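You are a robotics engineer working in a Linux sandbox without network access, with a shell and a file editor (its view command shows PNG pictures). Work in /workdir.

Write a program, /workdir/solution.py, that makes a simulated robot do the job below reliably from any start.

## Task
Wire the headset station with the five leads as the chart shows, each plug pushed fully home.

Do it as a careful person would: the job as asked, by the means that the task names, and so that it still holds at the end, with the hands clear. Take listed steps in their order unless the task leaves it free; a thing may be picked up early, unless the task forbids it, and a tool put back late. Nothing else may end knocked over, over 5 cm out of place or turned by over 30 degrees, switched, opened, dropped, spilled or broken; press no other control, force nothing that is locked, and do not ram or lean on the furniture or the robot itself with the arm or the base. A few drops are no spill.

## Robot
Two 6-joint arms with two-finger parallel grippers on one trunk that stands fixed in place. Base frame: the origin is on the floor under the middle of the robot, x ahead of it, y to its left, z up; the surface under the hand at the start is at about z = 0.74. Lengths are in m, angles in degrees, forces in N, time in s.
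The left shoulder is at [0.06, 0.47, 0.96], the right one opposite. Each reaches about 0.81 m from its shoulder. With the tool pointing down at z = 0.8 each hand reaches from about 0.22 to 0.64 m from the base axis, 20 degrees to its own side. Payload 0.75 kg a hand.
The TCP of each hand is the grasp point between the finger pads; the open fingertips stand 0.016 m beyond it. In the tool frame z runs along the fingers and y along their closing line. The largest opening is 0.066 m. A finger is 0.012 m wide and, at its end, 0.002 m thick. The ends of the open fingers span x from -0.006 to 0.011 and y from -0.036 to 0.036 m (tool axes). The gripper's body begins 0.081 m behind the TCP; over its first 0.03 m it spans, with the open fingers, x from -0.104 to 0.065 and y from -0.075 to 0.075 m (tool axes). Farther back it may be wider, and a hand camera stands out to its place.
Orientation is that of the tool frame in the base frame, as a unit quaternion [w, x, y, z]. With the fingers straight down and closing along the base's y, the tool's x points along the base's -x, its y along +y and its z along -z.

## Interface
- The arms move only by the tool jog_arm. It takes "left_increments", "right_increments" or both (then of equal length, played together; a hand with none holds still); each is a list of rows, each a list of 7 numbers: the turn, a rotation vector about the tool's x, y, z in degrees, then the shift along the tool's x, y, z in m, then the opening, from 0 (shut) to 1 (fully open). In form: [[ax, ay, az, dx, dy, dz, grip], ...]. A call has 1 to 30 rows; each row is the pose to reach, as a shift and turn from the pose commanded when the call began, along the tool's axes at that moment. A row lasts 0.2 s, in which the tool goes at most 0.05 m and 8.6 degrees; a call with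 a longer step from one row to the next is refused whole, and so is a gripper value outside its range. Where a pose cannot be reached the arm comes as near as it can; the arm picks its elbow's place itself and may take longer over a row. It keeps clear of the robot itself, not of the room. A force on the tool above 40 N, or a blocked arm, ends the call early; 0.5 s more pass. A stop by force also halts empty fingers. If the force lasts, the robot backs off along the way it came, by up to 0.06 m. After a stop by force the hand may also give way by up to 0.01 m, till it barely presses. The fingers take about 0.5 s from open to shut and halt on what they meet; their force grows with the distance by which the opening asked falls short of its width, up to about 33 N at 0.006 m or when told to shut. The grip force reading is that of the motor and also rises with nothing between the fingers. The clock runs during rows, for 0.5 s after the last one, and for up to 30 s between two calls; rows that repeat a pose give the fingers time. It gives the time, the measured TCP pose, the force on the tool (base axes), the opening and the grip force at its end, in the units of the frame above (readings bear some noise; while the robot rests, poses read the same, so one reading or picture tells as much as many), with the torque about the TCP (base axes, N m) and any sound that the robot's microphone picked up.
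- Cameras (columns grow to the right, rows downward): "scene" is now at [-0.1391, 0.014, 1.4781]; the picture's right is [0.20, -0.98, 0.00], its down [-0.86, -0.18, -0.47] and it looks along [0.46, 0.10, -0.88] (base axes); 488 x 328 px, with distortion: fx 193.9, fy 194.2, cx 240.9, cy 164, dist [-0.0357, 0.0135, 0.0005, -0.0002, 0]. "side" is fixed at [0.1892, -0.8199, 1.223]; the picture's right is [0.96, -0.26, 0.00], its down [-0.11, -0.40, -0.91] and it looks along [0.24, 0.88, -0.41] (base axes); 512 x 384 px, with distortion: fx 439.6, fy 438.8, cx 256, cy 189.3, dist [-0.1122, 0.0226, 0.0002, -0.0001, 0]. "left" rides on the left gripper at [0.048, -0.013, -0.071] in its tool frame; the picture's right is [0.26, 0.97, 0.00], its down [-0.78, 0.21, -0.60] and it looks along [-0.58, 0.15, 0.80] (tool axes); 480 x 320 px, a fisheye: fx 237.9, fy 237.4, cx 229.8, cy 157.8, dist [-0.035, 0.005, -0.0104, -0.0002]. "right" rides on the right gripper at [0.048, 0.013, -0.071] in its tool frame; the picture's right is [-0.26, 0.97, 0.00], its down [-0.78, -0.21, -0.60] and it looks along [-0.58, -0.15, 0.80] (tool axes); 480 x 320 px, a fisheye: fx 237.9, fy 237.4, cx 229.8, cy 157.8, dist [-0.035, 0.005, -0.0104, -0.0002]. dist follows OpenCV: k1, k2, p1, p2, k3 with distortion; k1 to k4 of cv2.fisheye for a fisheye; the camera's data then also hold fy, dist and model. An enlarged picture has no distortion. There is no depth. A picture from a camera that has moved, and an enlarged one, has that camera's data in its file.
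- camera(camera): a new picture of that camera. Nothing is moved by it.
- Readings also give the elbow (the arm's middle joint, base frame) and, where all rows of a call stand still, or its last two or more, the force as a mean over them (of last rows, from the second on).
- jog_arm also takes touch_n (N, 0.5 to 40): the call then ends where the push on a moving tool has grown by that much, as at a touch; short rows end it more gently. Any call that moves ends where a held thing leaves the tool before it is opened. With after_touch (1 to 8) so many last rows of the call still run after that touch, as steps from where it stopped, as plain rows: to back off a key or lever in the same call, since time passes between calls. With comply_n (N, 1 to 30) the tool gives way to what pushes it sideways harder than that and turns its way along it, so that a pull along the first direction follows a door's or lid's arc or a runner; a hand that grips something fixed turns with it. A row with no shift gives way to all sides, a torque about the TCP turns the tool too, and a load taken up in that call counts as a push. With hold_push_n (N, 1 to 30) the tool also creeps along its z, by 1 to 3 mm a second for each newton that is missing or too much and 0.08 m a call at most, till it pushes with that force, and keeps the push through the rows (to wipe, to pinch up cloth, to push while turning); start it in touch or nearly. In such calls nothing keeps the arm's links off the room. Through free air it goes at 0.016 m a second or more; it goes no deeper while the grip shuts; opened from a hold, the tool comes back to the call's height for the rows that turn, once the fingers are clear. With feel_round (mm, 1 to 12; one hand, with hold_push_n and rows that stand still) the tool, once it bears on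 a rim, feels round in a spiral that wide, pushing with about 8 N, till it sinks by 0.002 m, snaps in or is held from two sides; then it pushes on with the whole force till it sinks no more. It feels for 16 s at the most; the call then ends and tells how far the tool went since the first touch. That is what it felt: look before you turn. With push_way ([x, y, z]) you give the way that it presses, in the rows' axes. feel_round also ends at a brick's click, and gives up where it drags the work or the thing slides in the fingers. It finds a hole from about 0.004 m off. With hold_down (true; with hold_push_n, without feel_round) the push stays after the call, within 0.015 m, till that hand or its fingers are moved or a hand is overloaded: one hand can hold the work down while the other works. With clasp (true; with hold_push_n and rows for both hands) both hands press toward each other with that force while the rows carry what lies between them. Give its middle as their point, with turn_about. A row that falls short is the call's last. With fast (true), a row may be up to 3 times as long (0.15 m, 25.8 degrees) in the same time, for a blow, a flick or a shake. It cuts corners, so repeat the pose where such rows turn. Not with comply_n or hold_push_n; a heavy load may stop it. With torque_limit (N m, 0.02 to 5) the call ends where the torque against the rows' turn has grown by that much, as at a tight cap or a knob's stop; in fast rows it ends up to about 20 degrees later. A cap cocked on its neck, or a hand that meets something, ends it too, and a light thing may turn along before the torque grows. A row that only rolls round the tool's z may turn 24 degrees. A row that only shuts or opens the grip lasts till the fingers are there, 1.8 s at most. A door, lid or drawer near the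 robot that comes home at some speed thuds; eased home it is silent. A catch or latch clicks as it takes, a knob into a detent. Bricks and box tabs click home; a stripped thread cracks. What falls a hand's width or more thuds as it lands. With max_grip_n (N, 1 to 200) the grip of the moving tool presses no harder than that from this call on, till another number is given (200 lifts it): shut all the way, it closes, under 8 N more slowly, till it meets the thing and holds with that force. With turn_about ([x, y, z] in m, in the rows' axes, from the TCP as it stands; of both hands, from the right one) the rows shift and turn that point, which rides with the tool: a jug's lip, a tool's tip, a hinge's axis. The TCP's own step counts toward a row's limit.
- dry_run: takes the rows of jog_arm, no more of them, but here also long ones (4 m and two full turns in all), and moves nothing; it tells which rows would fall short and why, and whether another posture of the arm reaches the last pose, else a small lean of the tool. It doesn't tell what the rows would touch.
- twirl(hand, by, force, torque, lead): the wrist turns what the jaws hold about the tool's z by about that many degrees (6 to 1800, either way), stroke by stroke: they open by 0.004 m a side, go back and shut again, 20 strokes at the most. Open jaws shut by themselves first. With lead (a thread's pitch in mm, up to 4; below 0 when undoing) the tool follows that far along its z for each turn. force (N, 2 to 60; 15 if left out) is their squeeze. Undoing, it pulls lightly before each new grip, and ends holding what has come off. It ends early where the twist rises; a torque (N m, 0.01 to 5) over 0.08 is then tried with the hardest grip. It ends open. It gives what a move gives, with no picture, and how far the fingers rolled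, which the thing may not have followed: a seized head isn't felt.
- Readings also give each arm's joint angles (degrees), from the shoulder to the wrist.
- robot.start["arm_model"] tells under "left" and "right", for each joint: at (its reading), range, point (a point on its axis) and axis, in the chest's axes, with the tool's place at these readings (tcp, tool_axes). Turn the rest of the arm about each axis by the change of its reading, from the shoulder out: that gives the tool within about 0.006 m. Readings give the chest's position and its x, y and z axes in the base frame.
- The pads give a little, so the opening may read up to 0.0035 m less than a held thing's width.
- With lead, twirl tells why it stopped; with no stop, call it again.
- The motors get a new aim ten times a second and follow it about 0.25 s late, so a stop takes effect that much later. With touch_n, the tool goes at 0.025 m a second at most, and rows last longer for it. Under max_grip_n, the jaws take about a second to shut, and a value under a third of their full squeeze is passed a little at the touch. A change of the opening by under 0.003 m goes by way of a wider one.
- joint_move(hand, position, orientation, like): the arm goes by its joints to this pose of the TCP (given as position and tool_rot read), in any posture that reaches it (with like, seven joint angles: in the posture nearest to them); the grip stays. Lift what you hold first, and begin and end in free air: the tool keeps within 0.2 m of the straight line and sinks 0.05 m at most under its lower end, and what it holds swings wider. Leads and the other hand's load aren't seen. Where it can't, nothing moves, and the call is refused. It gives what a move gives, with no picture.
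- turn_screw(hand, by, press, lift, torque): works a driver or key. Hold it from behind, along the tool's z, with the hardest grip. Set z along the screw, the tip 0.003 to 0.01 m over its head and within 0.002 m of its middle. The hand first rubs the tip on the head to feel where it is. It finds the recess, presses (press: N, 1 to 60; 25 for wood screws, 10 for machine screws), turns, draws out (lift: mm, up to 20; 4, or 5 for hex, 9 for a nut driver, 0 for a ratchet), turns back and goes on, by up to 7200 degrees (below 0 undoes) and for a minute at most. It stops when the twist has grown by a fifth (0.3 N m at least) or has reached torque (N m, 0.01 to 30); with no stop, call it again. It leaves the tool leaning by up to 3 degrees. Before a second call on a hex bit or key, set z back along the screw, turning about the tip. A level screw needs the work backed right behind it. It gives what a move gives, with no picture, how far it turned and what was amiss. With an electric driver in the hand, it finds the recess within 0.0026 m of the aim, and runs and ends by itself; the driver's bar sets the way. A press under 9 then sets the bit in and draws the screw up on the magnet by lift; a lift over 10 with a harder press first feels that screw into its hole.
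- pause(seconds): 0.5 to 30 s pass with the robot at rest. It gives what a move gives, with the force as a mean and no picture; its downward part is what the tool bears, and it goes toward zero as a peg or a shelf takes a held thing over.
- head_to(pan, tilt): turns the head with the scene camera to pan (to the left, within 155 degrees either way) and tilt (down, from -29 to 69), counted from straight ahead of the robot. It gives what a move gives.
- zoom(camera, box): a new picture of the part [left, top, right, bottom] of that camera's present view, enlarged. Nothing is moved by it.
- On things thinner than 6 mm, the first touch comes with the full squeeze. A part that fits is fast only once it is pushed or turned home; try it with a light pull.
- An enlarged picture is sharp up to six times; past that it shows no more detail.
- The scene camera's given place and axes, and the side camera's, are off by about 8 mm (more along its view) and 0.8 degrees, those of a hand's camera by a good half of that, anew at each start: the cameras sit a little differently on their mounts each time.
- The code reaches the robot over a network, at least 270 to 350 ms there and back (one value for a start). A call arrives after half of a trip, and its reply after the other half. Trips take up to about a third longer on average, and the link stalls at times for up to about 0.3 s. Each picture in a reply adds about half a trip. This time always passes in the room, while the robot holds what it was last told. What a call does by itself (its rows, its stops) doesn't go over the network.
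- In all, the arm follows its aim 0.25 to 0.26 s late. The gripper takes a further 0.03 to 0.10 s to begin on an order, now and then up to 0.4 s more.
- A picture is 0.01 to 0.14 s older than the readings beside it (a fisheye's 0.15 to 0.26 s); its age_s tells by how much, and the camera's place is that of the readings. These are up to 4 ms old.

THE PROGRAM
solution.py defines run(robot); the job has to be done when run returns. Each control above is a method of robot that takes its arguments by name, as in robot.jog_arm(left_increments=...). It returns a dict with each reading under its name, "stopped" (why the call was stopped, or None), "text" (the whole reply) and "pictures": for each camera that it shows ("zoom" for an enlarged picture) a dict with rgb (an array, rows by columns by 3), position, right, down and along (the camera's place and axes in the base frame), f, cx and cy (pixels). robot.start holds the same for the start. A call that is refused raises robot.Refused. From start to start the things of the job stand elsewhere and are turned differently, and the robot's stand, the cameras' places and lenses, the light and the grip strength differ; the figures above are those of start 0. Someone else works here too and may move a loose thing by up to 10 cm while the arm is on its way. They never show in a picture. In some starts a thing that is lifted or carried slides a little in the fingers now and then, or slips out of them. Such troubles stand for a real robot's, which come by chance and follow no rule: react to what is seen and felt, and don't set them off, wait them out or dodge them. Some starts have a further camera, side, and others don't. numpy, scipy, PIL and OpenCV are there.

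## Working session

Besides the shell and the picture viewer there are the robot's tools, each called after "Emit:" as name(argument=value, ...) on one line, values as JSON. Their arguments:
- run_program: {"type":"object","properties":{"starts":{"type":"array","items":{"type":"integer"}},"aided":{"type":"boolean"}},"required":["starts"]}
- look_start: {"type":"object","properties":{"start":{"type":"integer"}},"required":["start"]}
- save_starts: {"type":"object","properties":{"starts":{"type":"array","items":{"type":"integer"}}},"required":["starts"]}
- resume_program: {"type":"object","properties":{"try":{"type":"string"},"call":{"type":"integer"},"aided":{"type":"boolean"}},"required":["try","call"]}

Start 0 reads:
clock: 0.0
left_position: [0.3844, 0.1642, 0.9697]
left_tool_rot: [-0.005, 0.0, 1.0, 0.004]
left_wrist_force: [0.4, 0.6, -0.8]
left_moment: [-0.04, -0.03, -0.02]
left_width: 0.0659
left_grasp_force: 0.1
left_joint angles: [43.3, 19.0, 0.0, 81.6, 0.1, 80.3, 43.3]
left_elbow: [0.1721, 0.365, 1.224]
right_position: [0.3047, -0.1814, 1.0696]
right_tool_rot: [-0.004, 0.0, 1.0, -0.005]
right_wrist_force: [0.4, -0.2, -0.4]
right_moment: [0.0, 0.01, -0.02]
right_width: 0.0659
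right_grasp_force: 0.1
right_joint angles: [49.8, 4.2, 0.0, 83.1, 0.0, 93.5, 49.7]
right_elbow: [0.1119, -0.4079, 1.2551]
chest position: [0.0, -0.0002, 0.96]
chest axes: [[1.0, 0.0, 0.0], [0.0, 1.0, 0.0], [0.0, 0.0, 1.0]]
head pan, tilt: [11.7, 61.9]
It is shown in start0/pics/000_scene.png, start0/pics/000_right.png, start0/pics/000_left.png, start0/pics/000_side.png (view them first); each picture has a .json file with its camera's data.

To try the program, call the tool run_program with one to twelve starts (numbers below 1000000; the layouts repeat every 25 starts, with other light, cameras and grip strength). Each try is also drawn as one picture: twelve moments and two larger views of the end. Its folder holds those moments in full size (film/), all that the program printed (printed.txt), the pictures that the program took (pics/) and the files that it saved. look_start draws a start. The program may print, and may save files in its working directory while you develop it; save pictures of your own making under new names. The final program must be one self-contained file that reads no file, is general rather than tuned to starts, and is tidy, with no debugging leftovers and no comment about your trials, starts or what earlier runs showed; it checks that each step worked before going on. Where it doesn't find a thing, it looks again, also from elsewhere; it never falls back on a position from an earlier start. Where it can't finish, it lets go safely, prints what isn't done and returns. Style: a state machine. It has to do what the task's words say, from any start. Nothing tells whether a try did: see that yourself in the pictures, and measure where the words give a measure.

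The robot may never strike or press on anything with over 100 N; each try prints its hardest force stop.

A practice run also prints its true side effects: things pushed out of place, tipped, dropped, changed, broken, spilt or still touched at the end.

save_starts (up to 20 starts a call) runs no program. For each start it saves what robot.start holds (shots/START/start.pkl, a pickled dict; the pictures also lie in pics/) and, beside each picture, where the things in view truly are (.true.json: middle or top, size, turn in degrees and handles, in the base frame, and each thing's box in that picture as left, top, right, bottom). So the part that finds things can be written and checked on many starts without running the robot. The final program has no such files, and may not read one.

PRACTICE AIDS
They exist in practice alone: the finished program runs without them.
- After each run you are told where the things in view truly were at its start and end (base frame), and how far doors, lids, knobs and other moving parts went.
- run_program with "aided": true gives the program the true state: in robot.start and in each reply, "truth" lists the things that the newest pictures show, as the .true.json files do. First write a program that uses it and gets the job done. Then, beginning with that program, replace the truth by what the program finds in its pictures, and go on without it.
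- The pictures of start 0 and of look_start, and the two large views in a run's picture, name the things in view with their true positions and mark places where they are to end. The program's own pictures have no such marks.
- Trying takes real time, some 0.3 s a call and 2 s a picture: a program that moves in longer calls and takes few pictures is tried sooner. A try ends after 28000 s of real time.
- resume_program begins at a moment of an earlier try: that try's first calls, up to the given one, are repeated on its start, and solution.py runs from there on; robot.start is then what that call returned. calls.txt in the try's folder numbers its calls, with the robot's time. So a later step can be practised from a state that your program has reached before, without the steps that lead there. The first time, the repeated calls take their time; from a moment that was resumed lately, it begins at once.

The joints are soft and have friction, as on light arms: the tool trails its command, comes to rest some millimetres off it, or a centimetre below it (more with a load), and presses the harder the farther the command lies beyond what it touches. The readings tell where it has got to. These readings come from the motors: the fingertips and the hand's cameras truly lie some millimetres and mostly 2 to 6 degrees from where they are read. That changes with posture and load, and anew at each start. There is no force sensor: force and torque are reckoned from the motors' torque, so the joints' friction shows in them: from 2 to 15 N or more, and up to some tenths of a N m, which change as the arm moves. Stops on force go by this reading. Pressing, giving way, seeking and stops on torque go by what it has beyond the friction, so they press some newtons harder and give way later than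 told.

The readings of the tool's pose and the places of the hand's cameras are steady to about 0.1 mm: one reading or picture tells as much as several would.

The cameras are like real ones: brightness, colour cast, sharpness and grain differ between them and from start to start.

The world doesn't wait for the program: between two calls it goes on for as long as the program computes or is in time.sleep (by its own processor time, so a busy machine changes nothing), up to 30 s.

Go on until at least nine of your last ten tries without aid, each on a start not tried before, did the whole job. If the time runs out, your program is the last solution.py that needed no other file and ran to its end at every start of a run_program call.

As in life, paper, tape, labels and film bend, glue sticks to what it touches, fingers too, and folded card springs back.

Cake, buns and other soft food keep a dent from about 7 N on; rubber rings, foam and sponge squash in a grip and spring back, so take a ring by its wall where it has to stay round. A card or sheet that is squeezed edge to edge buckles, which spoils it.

```bash
cd /workdir; ls -laR . | head -100; nproc; free -g; python3 -c "import cv2, numpy, scipy; print(cv2.__version__, numpy.__version__, scipy.__version__)"; pip list 2>/dev/null
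```

```text
.:
total 16
drwxr-xr-x  4 agent agent 4096 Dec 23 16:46 .
drwxr-xr-x 22 root  root  4096 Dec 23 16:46 ..
drwxr-xr-x  2 agent agent 4096 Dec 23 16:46 pics
drwxr-xr-x  3 agent agent 4096 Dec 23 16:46 start0

./pics:
total 8
drwxr-xr-x 2 agent agent 4096 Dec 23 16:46 .
drwxr-xr-x 4 agent agent 4096 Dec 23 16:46 ..

./start0:
total 12
drwxr-xr-x 3 agent agent 4096 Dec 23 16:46 .
drwxr-xr-x 4 agent agent 4096 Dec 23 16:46 ..
drwxr-xr-x 2 agent agent 4096 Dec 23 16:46 pics

./start0/pics:
total 948
drwxr-xr-x 2 agent agent   4096 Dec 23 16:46 .
drwxr-xr-x 3 agent agent   4096 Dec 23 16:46 ..
-rw-r--r-- 1 agent agent    269 Jan  1  1970 000_left.json
-rw-r--r-- 1 agent agent 194036 Jan  1  1970 000_left.png
-rw-r--r-- 1 agent agent    277 Jan  1  1970 000_right.json
-rw-r--r-- 1 agent agent 252374 Jan  1  1970 000_right.png
-rw-r--r-- 1 agent agent    275 Jan  1  1970 000_scene.json
-rw-r--r-- 1 agent agent 205973 Jan  1  1970 000_scene.png
-rw-r--r-- 1 agent agent    277 Jan  1  1970 000_side.json
-rw-r--r-- 1 agent agent 286645 Jan  1  1970 000_side.png
2
               total        used        free      shared  buff/cache   available
Mem:               3           0           3           0           0           3
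Swap:              0           0           0
4.12.0 2.3.5 1.16.1
```

View /workdir/start0/pics/000_scene.png

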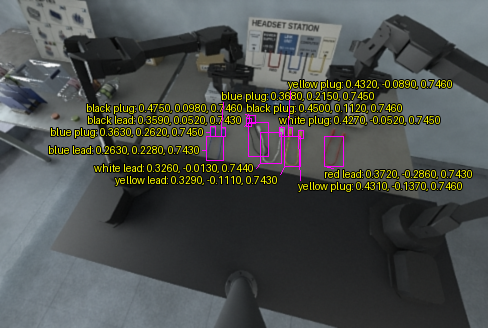

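View /workdir/start0/pics/000_right.png

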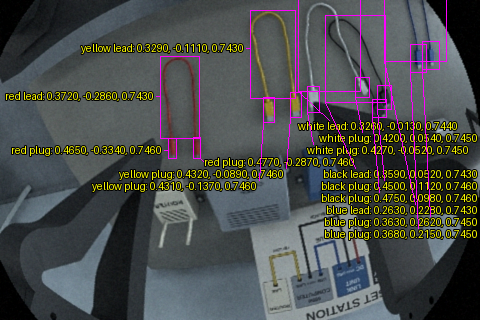

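View /workdir/start0/pics/000_left.png

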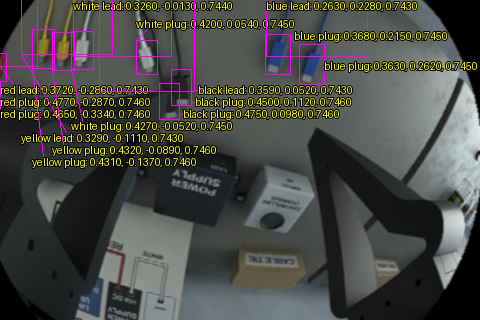

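View /workdir/start0/pics/000_side.png

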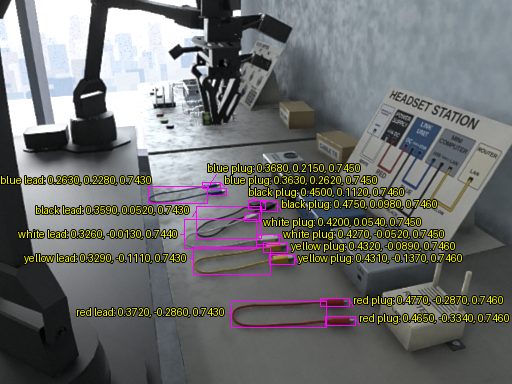

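Emit:
save_starts(starts=[0,1,2,3,4,5,6,7,8,9,10,11,12,13,14,15,16,17,18,19])

```text
shots/0: start.pkl, pics/000_scene.true.json, pics/000_right.true.json, pics/000_left.true.json, pics/000_side.true.json
shots/1: start.pkl, pics/000_scene.true.json, pics/000_right.true.json, pics/000_left.true.json, pics/000_side.true.json
shots/2: start.pkl, pics/000_scene.true.json, pics/000_right.true.json, pics/000_left.true.json, pics/000_side.true.json
shots/3: start.pkl, pics/000_scene.true.json, pics/000_right.true.json, pics/000_left.true.json, pics/000_side.true.json
shots/4: start.pkl, pics/000_scene.true.json, pics/000_right.true.json, pics/000_left.true.json, pics/000_side.true.json
shots/5: start.pkl, pics/000_scene.true.json, pics/000_right.true.json, pics/000_left.true.json, pics/000_side.true.json
shots/6: start.pkl, pics/000_scene.true.json, pics/000_right.true.json, pics/000_left.true.json, pics/000_side.true.json
shots/7: start.pkl, pics/000_scene.true.json, pics/000_right.true.json, pics/000_left.true.json, pics/000_side.true.json
shots/8: start.pkl, pics/000_scene.true.json, pics/000_right.true.json, pics/000_left.true.json, pics/000_side.true.json
shots/9: start.pkl, pics/000_scene.true.json, pics/000_right.true.json, pics/000_left.true.json, pics/000_side.true.json
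shots/10: start.pkl, pics/000_scene.true.json, pics/000_right.true.json, pics/000_left.true.json, pics/000_side.true.json
shots/11: start.pkl, pics/000_scene.true.json, pics/000_right.true.json, pics/000_left.true.json, pics/000_side.true.json
shots/12: start.pkl, pics/000_scene.true.json, pics/000_right.true.json, pics/000_left.true.json, pics/000_side.true.json
shots/13: start.pkl, pics/000_scene.true.json, pics/000_right.true.json, pics/000_left.true.json, pics/000_side.true.json
shots/14: start.pkl, pics/000_scene.true.json, pics/000_right.true.json, pics/000_left.true.json, pics/000_side.true.json
shots/15: start.pkl, pics/000_scene.true.json, pics/000_right.true.json, pics/000_left.true.json, pics/000_side.true.json
shots/16: start.pkl, pics/000_scene.true.json, pics/000_right.true.json, pics/000_left.true.json, pics/000_side.true.json
shots/17: start.pkl, pics/000_scene.true.json, pics/000_right.true.json, pics/000_left.true.json, pics/000_side.true.json
shots/18: start.pkl, pics/000_scene.true.json, pics/000_right.true.json, pics/000_left.true.json, pics/000_side.true.json
shots/19: start.pkl, pics/000_scene.true.json, pics/000_right.true.json, pics/000_left.true.json, pics/000_side.true.json
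```

```bash
cd /workdir; cat start0/pics/*.json; echo; ls -R shots | head -40
```

```text
{"position": [0.3368, 0.1501, 1.0418], "right": [-0.256, 0.9666, 0.0115], "down": [0.7819, 0.2, 0.5905], "along": [0.5684, 0.1602, -0.807], "f": 237.9, "cx": 229.8, "cy": 157.8, "fy": 237.4, "dist": [-0.035, 0.005, -0.0104, -0.0002], "model": "fisheye", "age_s": 0.228}{"position": [0.2575, -0.1679, 1.1404], "right": [0.2565, 0.9665, -0.0111], "down": [0.7797, -0.2001, 0.5935], "along": [0.5714, -0.1609, -0.8048], "f": 237.9, "cx": 229.8, "cy": 157.8, "fy": 237.4, "dist": [-0.035, 0.005, -0.0104, -0.0002], "model": "fisheye", "age_s": 0.221}{"position": [-0.1391, 0.014, 1.4781], "right": [0.202, -0.9794, 0.0], "down": [-0.8641, -0.1782, -0.4707], "along": [0.461, 0.0951, -0.8823], "f": 193.9, "cx": 240.9, "cy": 164.0, "fy": 194.2, "dist": [-0.0357, 0.0135, 0.0005, -0.0002, 0], "model": "radial", "age_s": 0.047}{"position": [0.1892, -0.8199, 1.223], "right": [0.9649, -0.2627, 0.0], "down": [-0.1085, -0.3986, -0.9107], "along": [0.2392, 0.8787, -0.4131], "f": 439.6, "cx": 256.0, "cy": 189.3, "fy": 438.8, "dist": [-0.1122, 0.0226, 0.0002, -0.0001, 0], "model": "radial", "age_s": 0.034}
shots:
0
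1
10
11
12
13
14
15
16
17
18
19
2
3
4
5
6
7
8
9

shots/0:
pics
start.pkl

shots/0/pics:
000_left.json
000_left.png
000_left.true.json
000_right.json
000_right.png
000_right.true.json
000_scene.json
000_scene.png
000_scene.true.json
000_side.json
000_side.png
000_side.true.json
```

```bash
cd /workdir; python3 -c "
import pickle, json
d=pickle.load(open('shots/0/start.pkl','rb'))
for k,v in d.items():
    if k=='pictures':
        for c,p in v.items(): print(c,{kk:(vv if kk!='rgb' else vv.shape) for kk,vv in p.items()})
    else: print(k,v)
"; for c in scene left right side; do echo $c; cat shots/0/pics/000_$c.true.json; echo; done
```

```text
stopped None
text clock: 0.0
left_position: [0.3844, 0.1642, 0.9697]
left_tool_rot: [-0.005, 0.0, 1.0, 0.004]
left_wrist_force: [0.4, 0.6, -0.8]
left_moment: [-0.04, -0.03, -0.02]
left_width: 0.0659
left_grasp_force: 0.1
left_joint angles: [43.3, 19.0, 0.0, 81.6, 0.1, 80.3, 43.3]
left_elbow: [0.1721, 0.365, 1.224]
right_position: [0.3047, -0.1814, 1.0696]
right_tool_rot: [-0.004, 0.0, 1.0, -0.005]
right_wrist_force: [0.4, -0.2, -0.4]
right_moment: [0.0, 0.01, -0.02]
right_width: 0.0659
right_grasp_force: 0.1
right_joint angles: [49.8, 4.2, 0.0, 83.1, 0.0, 93.5, 49.7]
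right_elbow: [0.1119, -0.4079, 1.2551]
chest position: [0.0, -0.0002, 0.96]
chest axes: [[1.0, 0.0, 0.0], [0.0, 1.0, 0.0], [0.0, 0.0, 1.0]]
head pan, tilt: [11.7, 61.9]
clock 0.0
left_position [0.3844, 0.1642, 0.9697]
left_tool_rot [-0.005, 0.0, 1.0, 0.004]
left_wrist_force [0.4, 0.6, -0.8]
left_moment [-0.04, -0.03, -0.02]
left_width 0.0659
left_grasp_force 0.1
left_joint angles [43.3, 19.0, 0.0, 81.6, 0.1, 80.3, 43.3]
left_elbow [0.1721, 0.365, 1.224]
right_position [0.3047, -0.1814, 1.0696]
right_tool_rot [-0.004, 0.0, 1.0, -0.005]
right_wrist_force [0.4, -0.2, -0.4]
right_moment [0.0, 0.01, -0.02]
right_width 0.0659
right_grasp_force 0.1
right_joint angles [49.8, 4.2, 0.0, 83.1, 0.0, 93.5, 49.7]
right_elbow [0.1119, -0.4079, 1.2551]
chest position [0.0, -0.0002, 0.96]
chest axes [[1.0, 0.0, 0.0], [0.0, 1.0, 0.0], [0.0, 0.0, 1.0]]
head pan, tilt [11.7, 61.9]
scene {'position': array([-0.1391,  0.014 ,  1.4781]), 'right': array([ 0.202 , -0.9794,  0.    ]), 'down': array([-0.8641, -0.1782, -0.4707]), 'along': array([ 0.461 ,  0.0951, -0.8823]), 'f': 193.9, 'cx': 240.9, 'cy': 164.0, 'fy': 194.2, 'dist': array([-0.0357,  0.0135,  0.0005, -0.0002,  0.    ]), 'model': 'radial', 'age_s': 0.047, 'rgb': (328, 488, 3)}
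right {'position': array([ 0.2575, -0.1679,  1.1404]), 'right': array([ 0.2565,  0.9665, -0.0111]), 'down': array([ 0.7797, -0.2001,  0.5935]), 'along': array([ 0.5714, -0.1609, -0.8048]), 'f': 237.9, 'cx': 229.8, 'cy': 157.8, 'fy': 237.4, 'dist': array([-0.035 ,  0.005 , -0.0104, -0.0002]), 'model': 'fisheye', 'age_s': 0.221, 'rgb': (320, 480, 3)}
left {'position': array([0.3368, 0.1501, 1.0418]), 'right': array([-0.256 ,  0.9666,  0.0115]), 'down': array([0.7819, 0.2   , 0.5905]), 'along': array([ 0.5684,  0.1602, -0.807 ]), 'f': 237.9, 'cx': 229.8, 'cy': 157.8, 'fy': 237.4, 'dist': array([-0.035 ,  0.005 , -0.0104, -0.0002]), 'model': 'fisheye', 'age_s': 0.228, 'rgb': (320, 480, 3)}
side {'position': array([ 0.1892, -0.8199,  1.223 ]), 'right': array([ 0.9649, -0.2627,  0.    ]), 'down': array([-0.1085, -0.3986, -0.9107]), 'along': array([ 0.2392,  0.8787, -0.4131]), 'f': 439.6, 'cx': 256.0, 'cy': 189.3, 'fy': 438.8, 'dist': array([-1.122e-01,  2.260e-02,  2.000e-04, -1.000e-04,  0.000e+00]), 'model': 'radial', 'age_s': 0.034, 'rgb': (384, 512, 3)}
arm_model {'left': {'at': [43.29, 18.96, 0.0, 81.59, 0.07, 80.27, 43.25], 'range': [[-175.0, 175.0], [-104.0, 70.0], [0.0, 0.0], [2.0, 178.0], [-175.0, 175.0], [-105.0, 126.0], [-175.0, 175.0]], 'point': [[0.06, 0.47, -0.048], [0.06, 0.47, 0.0], [0.06, 0.47, 0.0], [0.1719, 0.3645, 0.2644], [0.3151, 0.2297, 0.2278], [0.3866, 0.1623, 0.2095], [0.3855, 0.1633, 0.1047]], 'axis': [[0.0, 0.0, -1.0], [0.6857, 0.7279, 0.0], [0.0, 0.0, 0.0], [0.6857, 0.7279, 0.0], [-0.7156, 0.6741, 0.183], [0.6855, 0.728, -0.0011], [0.0111, -0.0089, 0.9999]], 'slides': [False, False, False, False, False, False, False], 'tcp': [0.3845, 0.1641, 0.0097], 'tool_axes': [[-0.9999, -0.0004, 0.0103], [-0.0003, 1.0, 0.009], [-0.0103, 0.0089, -0.9999]]}, 'right':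 {'at': [49.75, 4.17, 0.0, 83.07, -0.05, 93.48, 49.71], 'range': [[-175.0, 175.0], [-104.0, 70.0], [0.0, 0.0], [2.0, 178.0], [-175.0, 175.0], [-105.0, 126.0], [-175.0, 175.0]], 'point': [[0.06, -0.47, -0.0481], [0.06, -0.47, 0.0], [0.06, -0.47, 0.0], [0.1125, -0.408, 0.2949], [0.2415, -0.2555, 0.3045], [0.3061, -0.1793, 0.3093], [0.3053, -0.1803, 0.2046]], 'axis': [[0.0, 0.0, 1.0], [-0.7633, 0.6461, 0.0], [0.0, 0.0, 0.0], [-0.7633, 0.6461, 0.0], [0.6453, 0.7624, 0.0482], [-0.7632, 0.6461, -0.0008], [-0.0074, -0.0101, -0.9999]], 'slides': [False, False, False, False, False, False, False], 'tcp': [0.3047, -0.1813, 0.1096], 'tool_axes': [[-1.0, 0.0001, 0.0067], [0.0, 1.0, -0.0101], [-0.0067, -0.0101, -0.9999]]}}
scene
{"time_s": 0.0, "things": [{"name": "white lead", "centre": [0.326, -0.013, 0.744], "corners": [[0.263, 0.004, 0.745], [0.262, -0.029, 0.742], [0.404, -0.052, 0.745], [0.402, 0.045, 0.745]], "top_z": 0.746, "box": [260, 132, 281, 163]}, {"name": "white plug", "centre": [0.42, 0.054, 0.745], "size": [0.014, 0.009, 0.044], "yaw": -63.0, "tilt": 89, "foot_top_z": [0.74, 0.75]}, {"name": "white plug", "centre": [0.427, -0.052, 0.745], "size": [0.018, 0.01, 0.05], "yaw": -91.0, "tilt": 90, "foot_top_z": [0.74, 0.749], "box": [279, 127, 284, 136]}, {"name": "red lead", "centre": [0.372, -0.286, 0.743], "corners": [[0.306, -0.288, 0.742], [0.443, -0.329, 0.746], [0.455, -0.282, 0.746], [0.31, -0.254, 0.742]], "top_z": 0.746, "box": [324, 136, 343, 166]}, {"name": "red plug", "centre": [0.477, -0.287, 0.746], "size": [0.012, 0.012, 0.048], "yaw": -104.0, "tilt": 90, "foot_top_z": [0.74, 0.752]}, {"name": "red plug", "centre": [0.465, -0.334, 0.746], "size": [0.012, 0.012, 0.048], "yaw": -104.0, "tilt": 90, "foot_top_z": [0.74, 0.752]}, {"name": "black lead", "centre":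 [0.359, 0.052, 0.743], "corners": [[0.288, 0.029, 0.742], [0.304, -0.004, 0.744], [0.455, 0.087, 0.746], [0.428, 0.105, 0.747]], "top_z": 0.747, "box": [248, 122, 268, 156]}, {"name": "black plug", "centre": [0.45, 0.112, 0.746], "size": [0.021, 0.011, 0.05], "yaw": -72.0, "tilt": 88, "foot_top_z": [0.74, 0.753], "box": [246, 118, 251, 126]}, {"name": "black plug", "centre": [0.475, 0.098, 0.746], "size": [0.021, 0.011, 0.05], "yaw": -62.0, "tilt": 90, "foot_top_z": [0.74, 0.752], "box": [249, 115, 255, 123]}, {"name": "blue lead", "centre": [0.263, 0.228, 0.743], "corners": [[0.2, 0.238, 0.742], [0.205, 0.206, 0.742], [0.345, 0.212, 0.745], [0.34, 0.26, 0.745]], "top_z": 0.745, "box": [206, 136, 223, 160]}, {"name": "blue plug", "centre": [0.363, 0.262, 0.745], "size": [0.018, 0.01, 0.05], "yaw": -84.0, "tilt": 90, "foot_top_z": [0.74, 0.749], "box": [210, 126, 215, 136]}, {"name": "blue plug", "centre": [0.368, 0.215, 0.745], "size": [0.018, 0.01, 0.05], "yaw": -84.0, "tilt": 90, "foot_top_z": [0.74, 0.749], "box": [221, 127, 225, 136]}, {"name": "yellow lead", "centre": [0.329, -0.111, 0.743], "corners": [[0.267, -0.094, 0.742], [0.27, -0.13, 0.742], [0.408, -0.137, 0.746], [0.409, -0.089, 0.746]], "top_z": 0.747, "box": [284, 136, 300, 166]}, {"name": "yellow plug", "centre": [0.432, -0.089, 0.746], "size": [0.014, 0.013, 0.05], "yaw": -91.0, "tilt": 90, "foot_top_z": [0.74, 0.753], "box": [288, 127, 292, 136]}, {"name": "yellow plug", "centre": [0.431, -0.137, 0.746], "size": [0.014, 0.013, 0.05], "yaw": -91.0, "tilt": 90, "foot_top_z": [0.74, 0.753], "box": [298, 130, 303, 138]}]}
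left
{"time_s": 0.0, "things": [{"name": "white lead", "centre": [0.326, -0.013, 0.744], "corners": [[0.263, 0.004, 0.745], [0.262, -0.029, 0.742], [0.404, -0.052, 0.745], [0.402, 0.045, 0.745]], "top_z": 0.746, "box": [73, -68, 171, 56]}, {"name": "white plug", "centre": [0.42, 0.054, 0.745], "size": [0.014, 0.009, 0.044], "yaw": -63.0, "tilt": 89, "foot_top_z": [0.74, 0.75], "box": [136, 40, 157, 74]}, {"name": "white plug", "centre": [0.427, -0.052, 0.745], "size": [0.018, 0.01, 0.05], "yaw": -91.0, "tilt": 90, "foot_top_z": [0.74, 0.749], "box": [71, 31, 93, 69]}, {"name": "red lead", "centre": [0.372, -0.286, 0.743], "corners": [[0.306, -0.288, 0.742], [0.443, -0.329, 0.746], [0.455, -0.282, 0.746], [0.31, -0.254, 0.742]], "top_z": 0.746, "box": [-11, -22, 37, 66]}, {"name": "red plug", "centre": [0.477, -0.287, 0.746], "size": [0.012, 0.012, 0.048], "yaw": -104.0, "tilt": 90, "foot_top_z": [0.74, 0.752], "box": [-7, 53, 6, 81]}, {"name": "red plug", "centre": [0.465, -0.334, 0.746], "size": [0.012, 0.012, 0.048], "yaw": -104.0, "tilt": 90, "foot_top_z": [0.74, 0.752], "box": [-14, 47, -2, 74]}, {"name": "black lead", "centre": [0.359, 0.052, 0.743], "corners": [[0.288, 0.029, 0.742], [0.304, -0.004, 0.744], [0.455, 0.087, 0.746], [0.428, 0.105, 0.747]], "top_z": 0.747, "box": [99, -48, 194, 91]}, {"name": "black plug", "centre": [0.45, 0.112, 0.746], "size": [0.021, 0.011, 0.05], "yaw": -72.0, "tilt": 88, "foot_top_z": [0.74, 0.753], "box": [171, 69, 191, 105]}, {"name": "black plug", "centre": [0.475, 0.098, 0.746], "size": [0.021, 0.011, 0.05], "yaw": -62.0, "tilt": 90, "foot_top_z": [0.74, 0.752], "box": [159, 83, 179, 119]}, {"name": "blue lead", "centre": [0.263, 0.228, 0.743], "corners": [[0.2, 0.238, 0.742], [0.205, 0.206, 0.742], [0.345, 0.212, 0.745], [0.34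, 0.26, 0.745]], "top_z": 0.745, "box": [266, -63, 367, 56]}, {"name": "blue plug", "centre": [0.363, 0.262, 0.745], "size": [0.018, 0.01, 0.05], "yaw": -84.0, "tilt": 90, "foot_top_z": [0.74, 0.749], "box": [299, 44, 324, 84]}, {"name": "blue plug", "centre": [0.368, 0.215, 0.745], "size": [0.018, 0.01, 0.05], "yaw": -84.0, "tilt": 90, "foot_top_z": [0.74, 0.749], "box": [265, 34, 290, 74]}, {"name": "yellow lead", "centre": [0.329, -0.111, 0.743], "corners": [[0.267, -0.094, 0.742], [0.27, -0.13, 0.742], [0.408, -0.137, 0.746], [0.409, -0.089, 0.746]], "top_z": 0.747, "box": [21, -65, 112, 54]}, {"name": "yellow plug", "centre": [0.432, -0.089, 0.746], "size": [0.014, 0.013, 0.05], "yaw": -91.0, "tilt": 90, "foot_top_z": [0.74, 0.753], "box": [52, 32, 74, 70]}, {"name": "yellow plug", "centre": [0.431, -0.137, 0.746], "size": [0.014, 0.013, 0.05], "yaw": -91.0, "tilt": 90, "foot_top_z": [0.74, 0.753], "box": [32, 29, 54, 68]}]}
right
{"time_s": 0.0, "things": [{"name": "white lead", "centre": [0.326, -0.013, 0.744], "corners": [[0.263, 0.004, 0.745], [0.262, -0.029, 0.742], [0.404, -0.052, 0.745], [0.402, 0.045, 0.745]], "top_z": 0.746, "box": [298, -1, 360, 91]}, {"name": "white plug", "centre": [0.42, 0.054, 0.745], "size": [0.014, 0.009, 0.044], "yaw": -63.0, "tilt": 89, "foot_top_z": [0.74, 0.75], "box": [355, 77, 369, 97]}, {"name": "white plug", "centre": [0.427, -0.052, 0.745], "size": [0.018, 0.01, 0.05], "yaw": -91.0, "tilt": 90, "foot_top_z": [0.74, 0.749], "box": [307, 86, 319, 112]}, {"name": "red lead", "centre": [0.372, -0.286, 0.743], "corners": [[0.306, -0.288, 0.742], [0.443, -0.329, 0.746], [0.455, -0.282, 0.746], [0.31, -0.254, 0.742]], "top_z": 0.746, "box": [160, 56, 199, 138]}, {"name": "red plug", "centre": [0.477, -0.287, 0.746], "size": [0.012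, 0.012, 0.048], "yaw": -104.0, "tilt": 90, "foot_top_z": [0.74, 0.752], "box": [193, 137, 200, 158]}, {"name": "red plug", "centre": [0.465, -0.334, 0.746], "size": [0.012, 0.012, 0.048], "yaw": -104.0, "tilt": 90, "foot_top_z": [0.74, 0.752], "box": [168, 138, 176, 158]}, {"name": "black lead", "centre": [0.359, 0.052, 0.743], "corners": [[0.288, 0.029, 0.742], [0.304, -0.004, 0.744], [0.455, 0.087, 0.746], [0.428, 0.105, 0.747]], "top_z": 0.747, "box": [325, 15, 385, 102]}, {"name": "black plug", "centre": [0.45, 0.112, 0.746], "size": [0.021, 0.011, 0.05], "yaw": -72.0, "tilt": 88, "foot_top_z": [0.74, 0.753], "box": [377, 85, 391, 109]}, {"name": "black plug", "centre": [0.475, 0.098, 0.746], "size": [0.021, 0.011, 0.05], "yaw": -62.0, "tilt": 90, "foot_top_z": [0.74, 0.752], "box": [372, 99, 386, 117]}, {"name": "blue lead", "centre": [0.263, 0.228, 0.743], "corners": [[0.2, 0.238, 0.742], [0.205, 0.206, 0.742], [0.345, 0.212, 0.745], [0.34, 0.26, 0.745]], "top_z": 0.745, "box": [384, -32, 446, 61]}, {"name": "blue plug", "centre": [0.363, 0.262, 0.745], "size": [0.018, 0.01, 0.05], "yaw": -84.0, "tilt": 90, "foot_top_z": [0.74, 0.749], "box": [422, 41, 439, 69]}, {"name": "blue plug", "centre": [0.368, 0.215, 0.745], "size": [0.018, 0.01, 0.05], "yaw": -84.0, "tilt": 90, "foot_top_z": [0.74, 0.749], "box": [410, 44, 426, 72]}, {"name": "yellow lead", "centre": [0.329, -0.111, 0.743], "corners": [[0.267, -0.094, 0.742], [0.27, -0.13, 0.742], [0.408, -0.137, 0.746], [0.409, -0.089, 0.746]], "top_z": 0.747, "box": [250, 10, 295, 98]}, {"name": "yellow plug", "centre": [0.432, -0.089, 0.746], "size": [0.014, 0.013, 0.05], "yaw": -91.0, "tilt": 90, "foot_top_z": [0.74, 0.753], "box": [290, 92, 301, 117]}, {"name": "yellow plug", "centre": [0.431, -0.137, 0.746], "size":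 [0.014, 0.013, 0.05], "yaw": -91.0, "tilt": 90, "foot_top_z": [0.74, 0.753], "box": [263, 97, 274, 122]}]}
side
{"time_s": 0.0, "things": [{"name": "white lead", "centre": [0.326, -0.013, 0.744], "corners": [[0.263, 0.004, 0.745], [0.262, -0.029, 0.742], [0.404, -0.052, 0.745], [0.402, 0.045, 0.745]], "top_z": 0.746, "box": [184, 219, 256, 248]}, {"name": "white plug", "centre": [0.42, 0.054, 0.745], "size": [0.014, 0.009, 0.044], "yaw": -63.0, "tilt": 89, "foot_top_z": [0.74, 0.75], "box": [244, 213, 259, 221]}, {"name": "white plug", "centre": [0.427, -0.052, 0.745], "size": [0.018, 0.01, 0.05], "yaw": -91.0, "tilt": 90, "foot_top_z": [0.74, 0.749], "box": [256, 234, 279, 244]}, {"name": "red lead", "centre": [0.372, -0.286, 0.743], "corners": [[0.306, -0.288, 0.742], [0.443, -0.329, 0.746], [0.455, -0.282, 0.746], [0.31, -0.254, 0.742]], "top_z": 0.746, "box": [231, 301, 326, 327]}, {"name": "red plug", "centre": [0.477, -0.287, 0.746], "size": [0.012, 0.012, 0.048], "yaw": -104.0, "tilt": 90, "foot_top_z": [0.74, 0.752], "box": [320, 298, 349, 306]}, {"name": "red plug", "centre": [0.465, -0.334, 0.746], "size": [0.012, 0.012, 0.048], "yaw": -104.0, "tilt": 90, "foot_top_z": [0.74, 0.752], "box": [325, 316, 355, 325]}, {"name": "black lead", "centre": [0.359, 0.052, 0.743], "corners": [[0.288, 0.029, 0.742], [0.304, -0.004, 0.744], [0.455, 0.087, 0.746], [0.428, 0.105, 0.747]], "top_z": 0.747, "box": [196, 206, 261, 238]}, {"name": "black plug", "centre": [0.45, 0.112, 0.746], "size": [0.021, 0.011, 0.05], "yaw": -72.0, "tilt": 88, "foot_top_z": [0.74, 0.753], "box": [248, 200, 265, 209]}, {"name": "black plug", "centre": [0.475, 0.098, 0.746], "size": [0.021, 0.011, 0.05], "yaw": -62.0, "tilt": 90, "foot_top_z": [0.74, 0.752], "box": [260, 201, 277, 211]}, {"name":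 "blue lead", "centre": [0.263, 0.228, 0.743], "corners": [[0.2, 0.238, 0.742], [0.205, 0.206, 0.742], [0.345, 0.212, 0.745], [0.34, 0.26, 0.745]], "top_z": 0.745, "box": [148, 186, 207, 203]}, {"name": "blue plug", "centre": [0.363, 0.262, 0.745], "size": [0.018, 0.01, 0.05], "yaw": -84.0, "tilt": 90, "foot_top_z": [0.74, 0.749], "box": [202, 182, 220, 188]}, {"name": "blue plug", "centre": [0.368, 0.215, 0.745], "size": [0.018, 0.01, 0.05], "yaw": -84.0, "tilt": 90, "foot_top_z": [0.74, 0.749], "box": [207, 188, 226, 195]}, {"name": "yellow lead", "centre": [0.329, -0.111, 0.743], "corners": [[0.267, -0.094, 0.742], [0.27, -0.13, 0.742], [0.408, -0.137, 0.746], [0.409, -0.089, 0.746]], "top_z": 0.747, "box": [193, 247, 270, 274]}, {"name": "yellow plug", "centre": [0.432, -0.089, 0.746], "size": [0.014, 0.013, 0.05], "yaw": -91.0, "tilt": 90, "foot_top_z": [0.74, 0.753], "box": [263, 242, 287, 252]}, {"name": "yellow plug", "centre": [0.431, -0.137, 0.746], "size": [0.014, 0.013, 0.05], "yaw": -91.0, "tilt": 90, "foot_top_z": [0.74, 0.753], "box": [269, 254, 294, 264]}]}
```

```bash
cd /workdir; mkdir -p tmp; python3 -c "
import cv2, numpy as np
ims=[cv2.resize(cv2.imread(f'shots/0/pics/000_{c}.png'),None,fx=2,fy=2,interpolation=cv2.INTER_CUBIC) for c in ['scene','side','left','right']]
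W=1024;H=768
o=np.zeros((H+640,W*2,3),np.uint8)
o[:ims[0].shape[0],:ims[0].shape[1]]=ims[0];o[:H,W:]=ims[1];o[H:,:960]=ims[2];o[H:,W:W+960]=ims[3]
cv2.imwrite('tmp/a.png',o)
"
```

```text
(no output)
```

View /workdir/tmp/a.png

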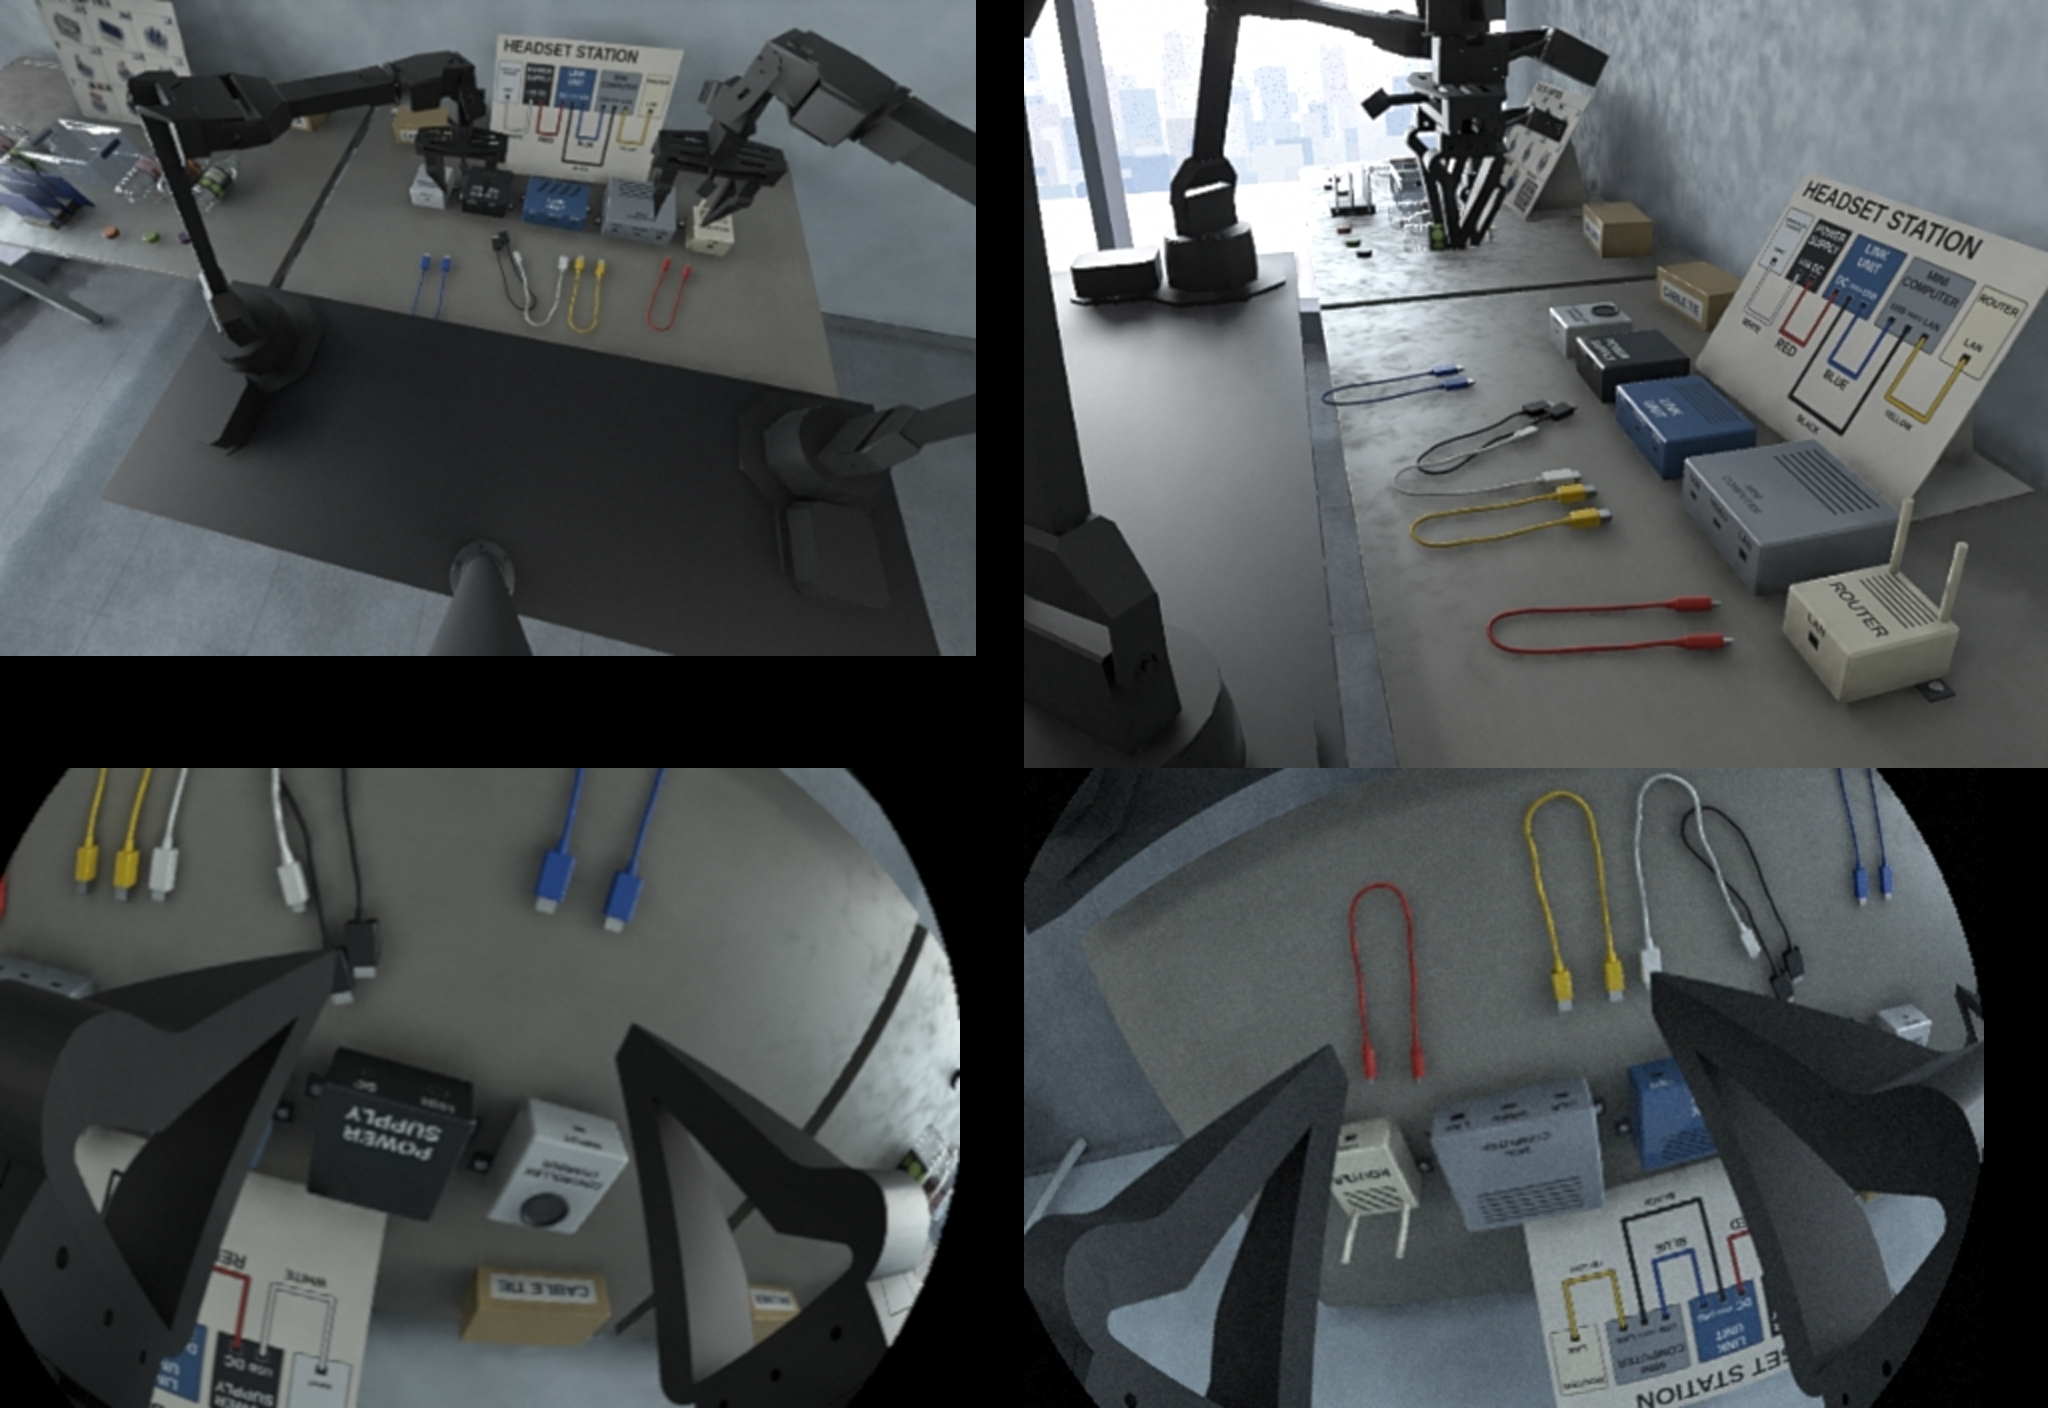

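Emit:
save_starts(starts=[20,21,22,23,24])

```text
shots/20: start.pkl, pics/000_scene.true.json, pics/000_right.true.json, pics/000_left.true.json, pics/000_side.true.json
shots/21: start.pkl, pics/000_scene.true.json, pics/000_right.true.json, pics/000_left.true.json, pics/000_side.true.json
shots/22: start.pkl, pics/000_scene.true.json, pics/000_right.true.json, pics/000_left.true.json, pics/000_side.true.json
shots/23: start.pkl, pics/000_scene.true.json, pics/000_right.true.json, pics/000_left.true.json, pics/000_side.true.json
shots/24: start.pkl, pics/000_scene.true.json, pics/000_right.true.json, pics/000_left.true.json, pics/000_side.true.json
```

```bash
cd /workdir; python3 -c "
import cv2, numpy as np, os, pickle
for part,rng in enumerate([range(0,12),range(12,25)]):
    ims=[]
    for s in rng:
        if not os.path.exists(f'shots/{s}'): continue
        im=cv2.imread(f'shots/{s}/pics/000_scene.png')
        im=cv2.resize(im,(488,328))
        cv2.putText(im,str(s),(5,320),0,0.8,(0,255,255),2)
        ims.append(im)
    while len(ims)%4: ims.append(np.zeros_like(ims[0]))
    cv2.imwrite(f'tmp/b{part}.png',np.vstack([np.hstack(ims[i:i+4]) for i in range(0,len(ims),4)]))
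for s in range(20):
    d=pickle.load(open(f'shots/{s}/start.pkl','rb'))
    print(s,list(d['pictures']),d['pictures']['scene']['position'],d['pictures']['scene']['f'],d['pictures']['scene']['rgb'].shape,d['head pan, tilt'],d['left_position'],d['right_position'],d['chest position'], d['pictures']['left']['f'], d['pictures']['left']['rgb'].shape)
"
```

```text
0 ['scene', 'right', 'left', 'side'] [-0.1391  0.014   1.4781] 193.9 (328, 488, 3) [11.7, 61.9] [0.3844, 0.1642, 0.9697] [0.3047, -0.1814, 1.0696] [0.0, -0.0002, 0.96] 237.9 (320, 480, 3)
1 ['scene', 'right', 'left', 'side'] [-0.1315  0.0245  1.4885] 260.0 (328, 488, 3) [18.0, 53.9] [0.4016, 0.3008, 1.0587] [0.3533, -0.0191, 0.9675] [-0.0001, -0.0001, 0.96] 237.9 (320, 480, 3)
2 ['scene', 'right', 'left', 'side'] [-0.1345 -0.0047  1.4812] 252.5 (328, 488, 3) [-3.7, 59.4] [0.3444, 0.082, 1.0039] [0.4286, -0.2419, 0.9973] [-0.0001, 0.0, 0.96] 237.9 (320, 480, 3)
3 ['scene', 'right', 'left', 'side'] [-0.1352  0.0196  1.483 ] 227.7 (328, 488, 3) [15.4, 58.0] [0.3486, 0.2316, 1.0019] [0.3477, -0.0657, 1.0056] [0.0002, 0.0001, 0.9599] 237.9 (320, 480, 3)
4 ['scene', 'right', 'left', 'side'] [-0.1403  0.0032  1.4759] 210.8 (328, 488, 3) [2.8, 63.8] [0.3077, 0.1766, 1.0871] [0.3951, -0.1337, 0.969] [0.0001, -0.0003, 0.96] 237.9 (320, 480, 3)
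5 ['scene', 'right', 'left', 'side'] [-0.1398 -0.0054  1.4764] 198.7 (328, 488, 3) [-4.6, 63.3] [0.3164, 0.1594, 1.0755] [0.3348, -0.1147, 0.9902] [-0.0001, -0.0003, 0.96] 237.9 (320, 480, 3)
6 ['scene', 'right', 'left', 'side'] [-0.1319 -0.      1.4838] 253.7 (328, 488, 3) [0.0, 57.4] [0.3538, 0.2242, 1.0692] [0.342, -0.091, 1.0111] [0.0001, -0.0, 0.9599] 237.9 (320, 480, 3)
7 ['scene', 'right', 'left', 'side'] [-0.1264 -0.0125  1.4913] 208.0 (328, 488, 3) [-8.8, 51.9] [0.3504, 0.048, 0.989] [0.3589, -0.2145, 1.0535] [-0.0, -0.0001, 0.96] 237.9 (320, 480, 3)
8 ['scene', 'right', 'left', 'side'] [-0.1326  0.0091  1.4836] 242.3 (328, 488, 3) [7.0, 57.5] [0.3551, 0.221, 1.0472] [0.2762, -0.0882, 1.0595] [0.0002, 0.0, 0.96] 237.9 (320, 480, 3)
9 ['scene', 'right', 'left', 'side'] [-0.1336 -0.0092  1.4826] 260.7 (328, 488, 3) [-7.2, 58.3] [0.3236, 0.1433, 1.0322] [0.3446, -0.0825, 1.0137] [0.0, 0.0, 0.9597] 237.9 (320, 480, 3)
10 ['scene', 'right', 'left', 'side'] [-0.1225  0.0027  1.4953] 232.8 (328, 488, 3) [1.8, 49.2] [0.3423, 0.0899, 0.9695] [0.3106, -0.1709, 1.0723] [-0.0, -0.0, 0.96] 237.9 (320, 480, 3)
11 ['scene', 'right', 'left', 'side'] [-0.1202 -0.015   1.5005] 261.6 (328, 488, 3) [-9.8, 45.7] [0.3312, 0.1263, 1.0396] [0.3303, -0.1268, 1.0248] [0.0, 0.0001, 0.9598] 237.9 (320, 480, 3)
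12 ['scene', 'right', 'left', 'side'] [-0.1438 -0.0158  1.4746] 193.4 (328, 488, 3) [-14.0, 64.9] [0.326, 0.1391, 1.0572] [0.3936, -0.1401, 0.9695] [0.0002, -0.0001, 0.9601] 237.9 (320, 480, 3)
13 ['scene', 'right', 'left', 'side'] [-0.1298  0.0118  1.4871] 201.6 (328, 488, 3) [8.7, 54.9] [0.3219, 0.1473, 1.0495] [0.3954, -0.1363, 0.9695] [0.0002, 0.0, 0.96] 237.9 (320, 480, 3)
14 ['scene', 'right', 'left', 'side'] [-0.1174  0.0161  1.4894] 262.0 (328, 488, 3) [10.3, 48.6] [0.3875, 0.1563, 0.9698] [0.3129, -0.1658, 1.0522] [0.0004, -0.0, 0.96] 237.9 (320, 480, 3)
15 ['scene', 'right', 'left', 'side'] [-0.1225 -0.0153  1.4971] 234.2 (328, 488, 3) [-10.2, 48.0] [0.2748, 0.0928, 1.0897] [0.2709, -0.1033, 1.0673] [-0.0001, 0.0001, 0.9601] 237.9 (320, 480, 3)
16 ['scene', 'right', 'left', 'side'] [-0.1241  0.006   1.4933] 245.4 (328, 488, 3) [4.2, 50.5] [0.427, 0.3774, 0.9975] [0.3537, -0.0004, 0.9672] [0.0, 0.0001, 0.9599] 237.9 (320, 480, 3)
17 ['scene', 'right', 'left', 'side'] [-1.1970e-01 -9.0000e-04  1.4993e+00] 218.3 (328, 488, 3) [-0.6, 46.5] [0.3123, 0.1673, 1.065] [0.3381, -0.104, 1.024] [-0.0, 0.0001, 0.96] 237.9 (320, 480, 3)
18 ['scene', 'right', 'left', 'side'] [-0.1191 -0.0022  1.5002] 256.6 (328, 488, 3) [-1.4, 45.9] [0.3245, 0.1422, 1.0068] [0.2727, -0.0992, 1.0686] [-0.0, 0.0002, 0.9599] 237.9 (320, 480, 3)
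19 ['scene', 'right', 'left', 'side'] [-0.1329  0.0047  1.4829] 193.7 (328, 488, 3) [3.6, 58.1] [0.419, 0.3551, 1.0674] [0.2778, -0.0839, 1.0773] [0.0, -0.0, 0.9599] 237.9 (320, 480, 3)
```

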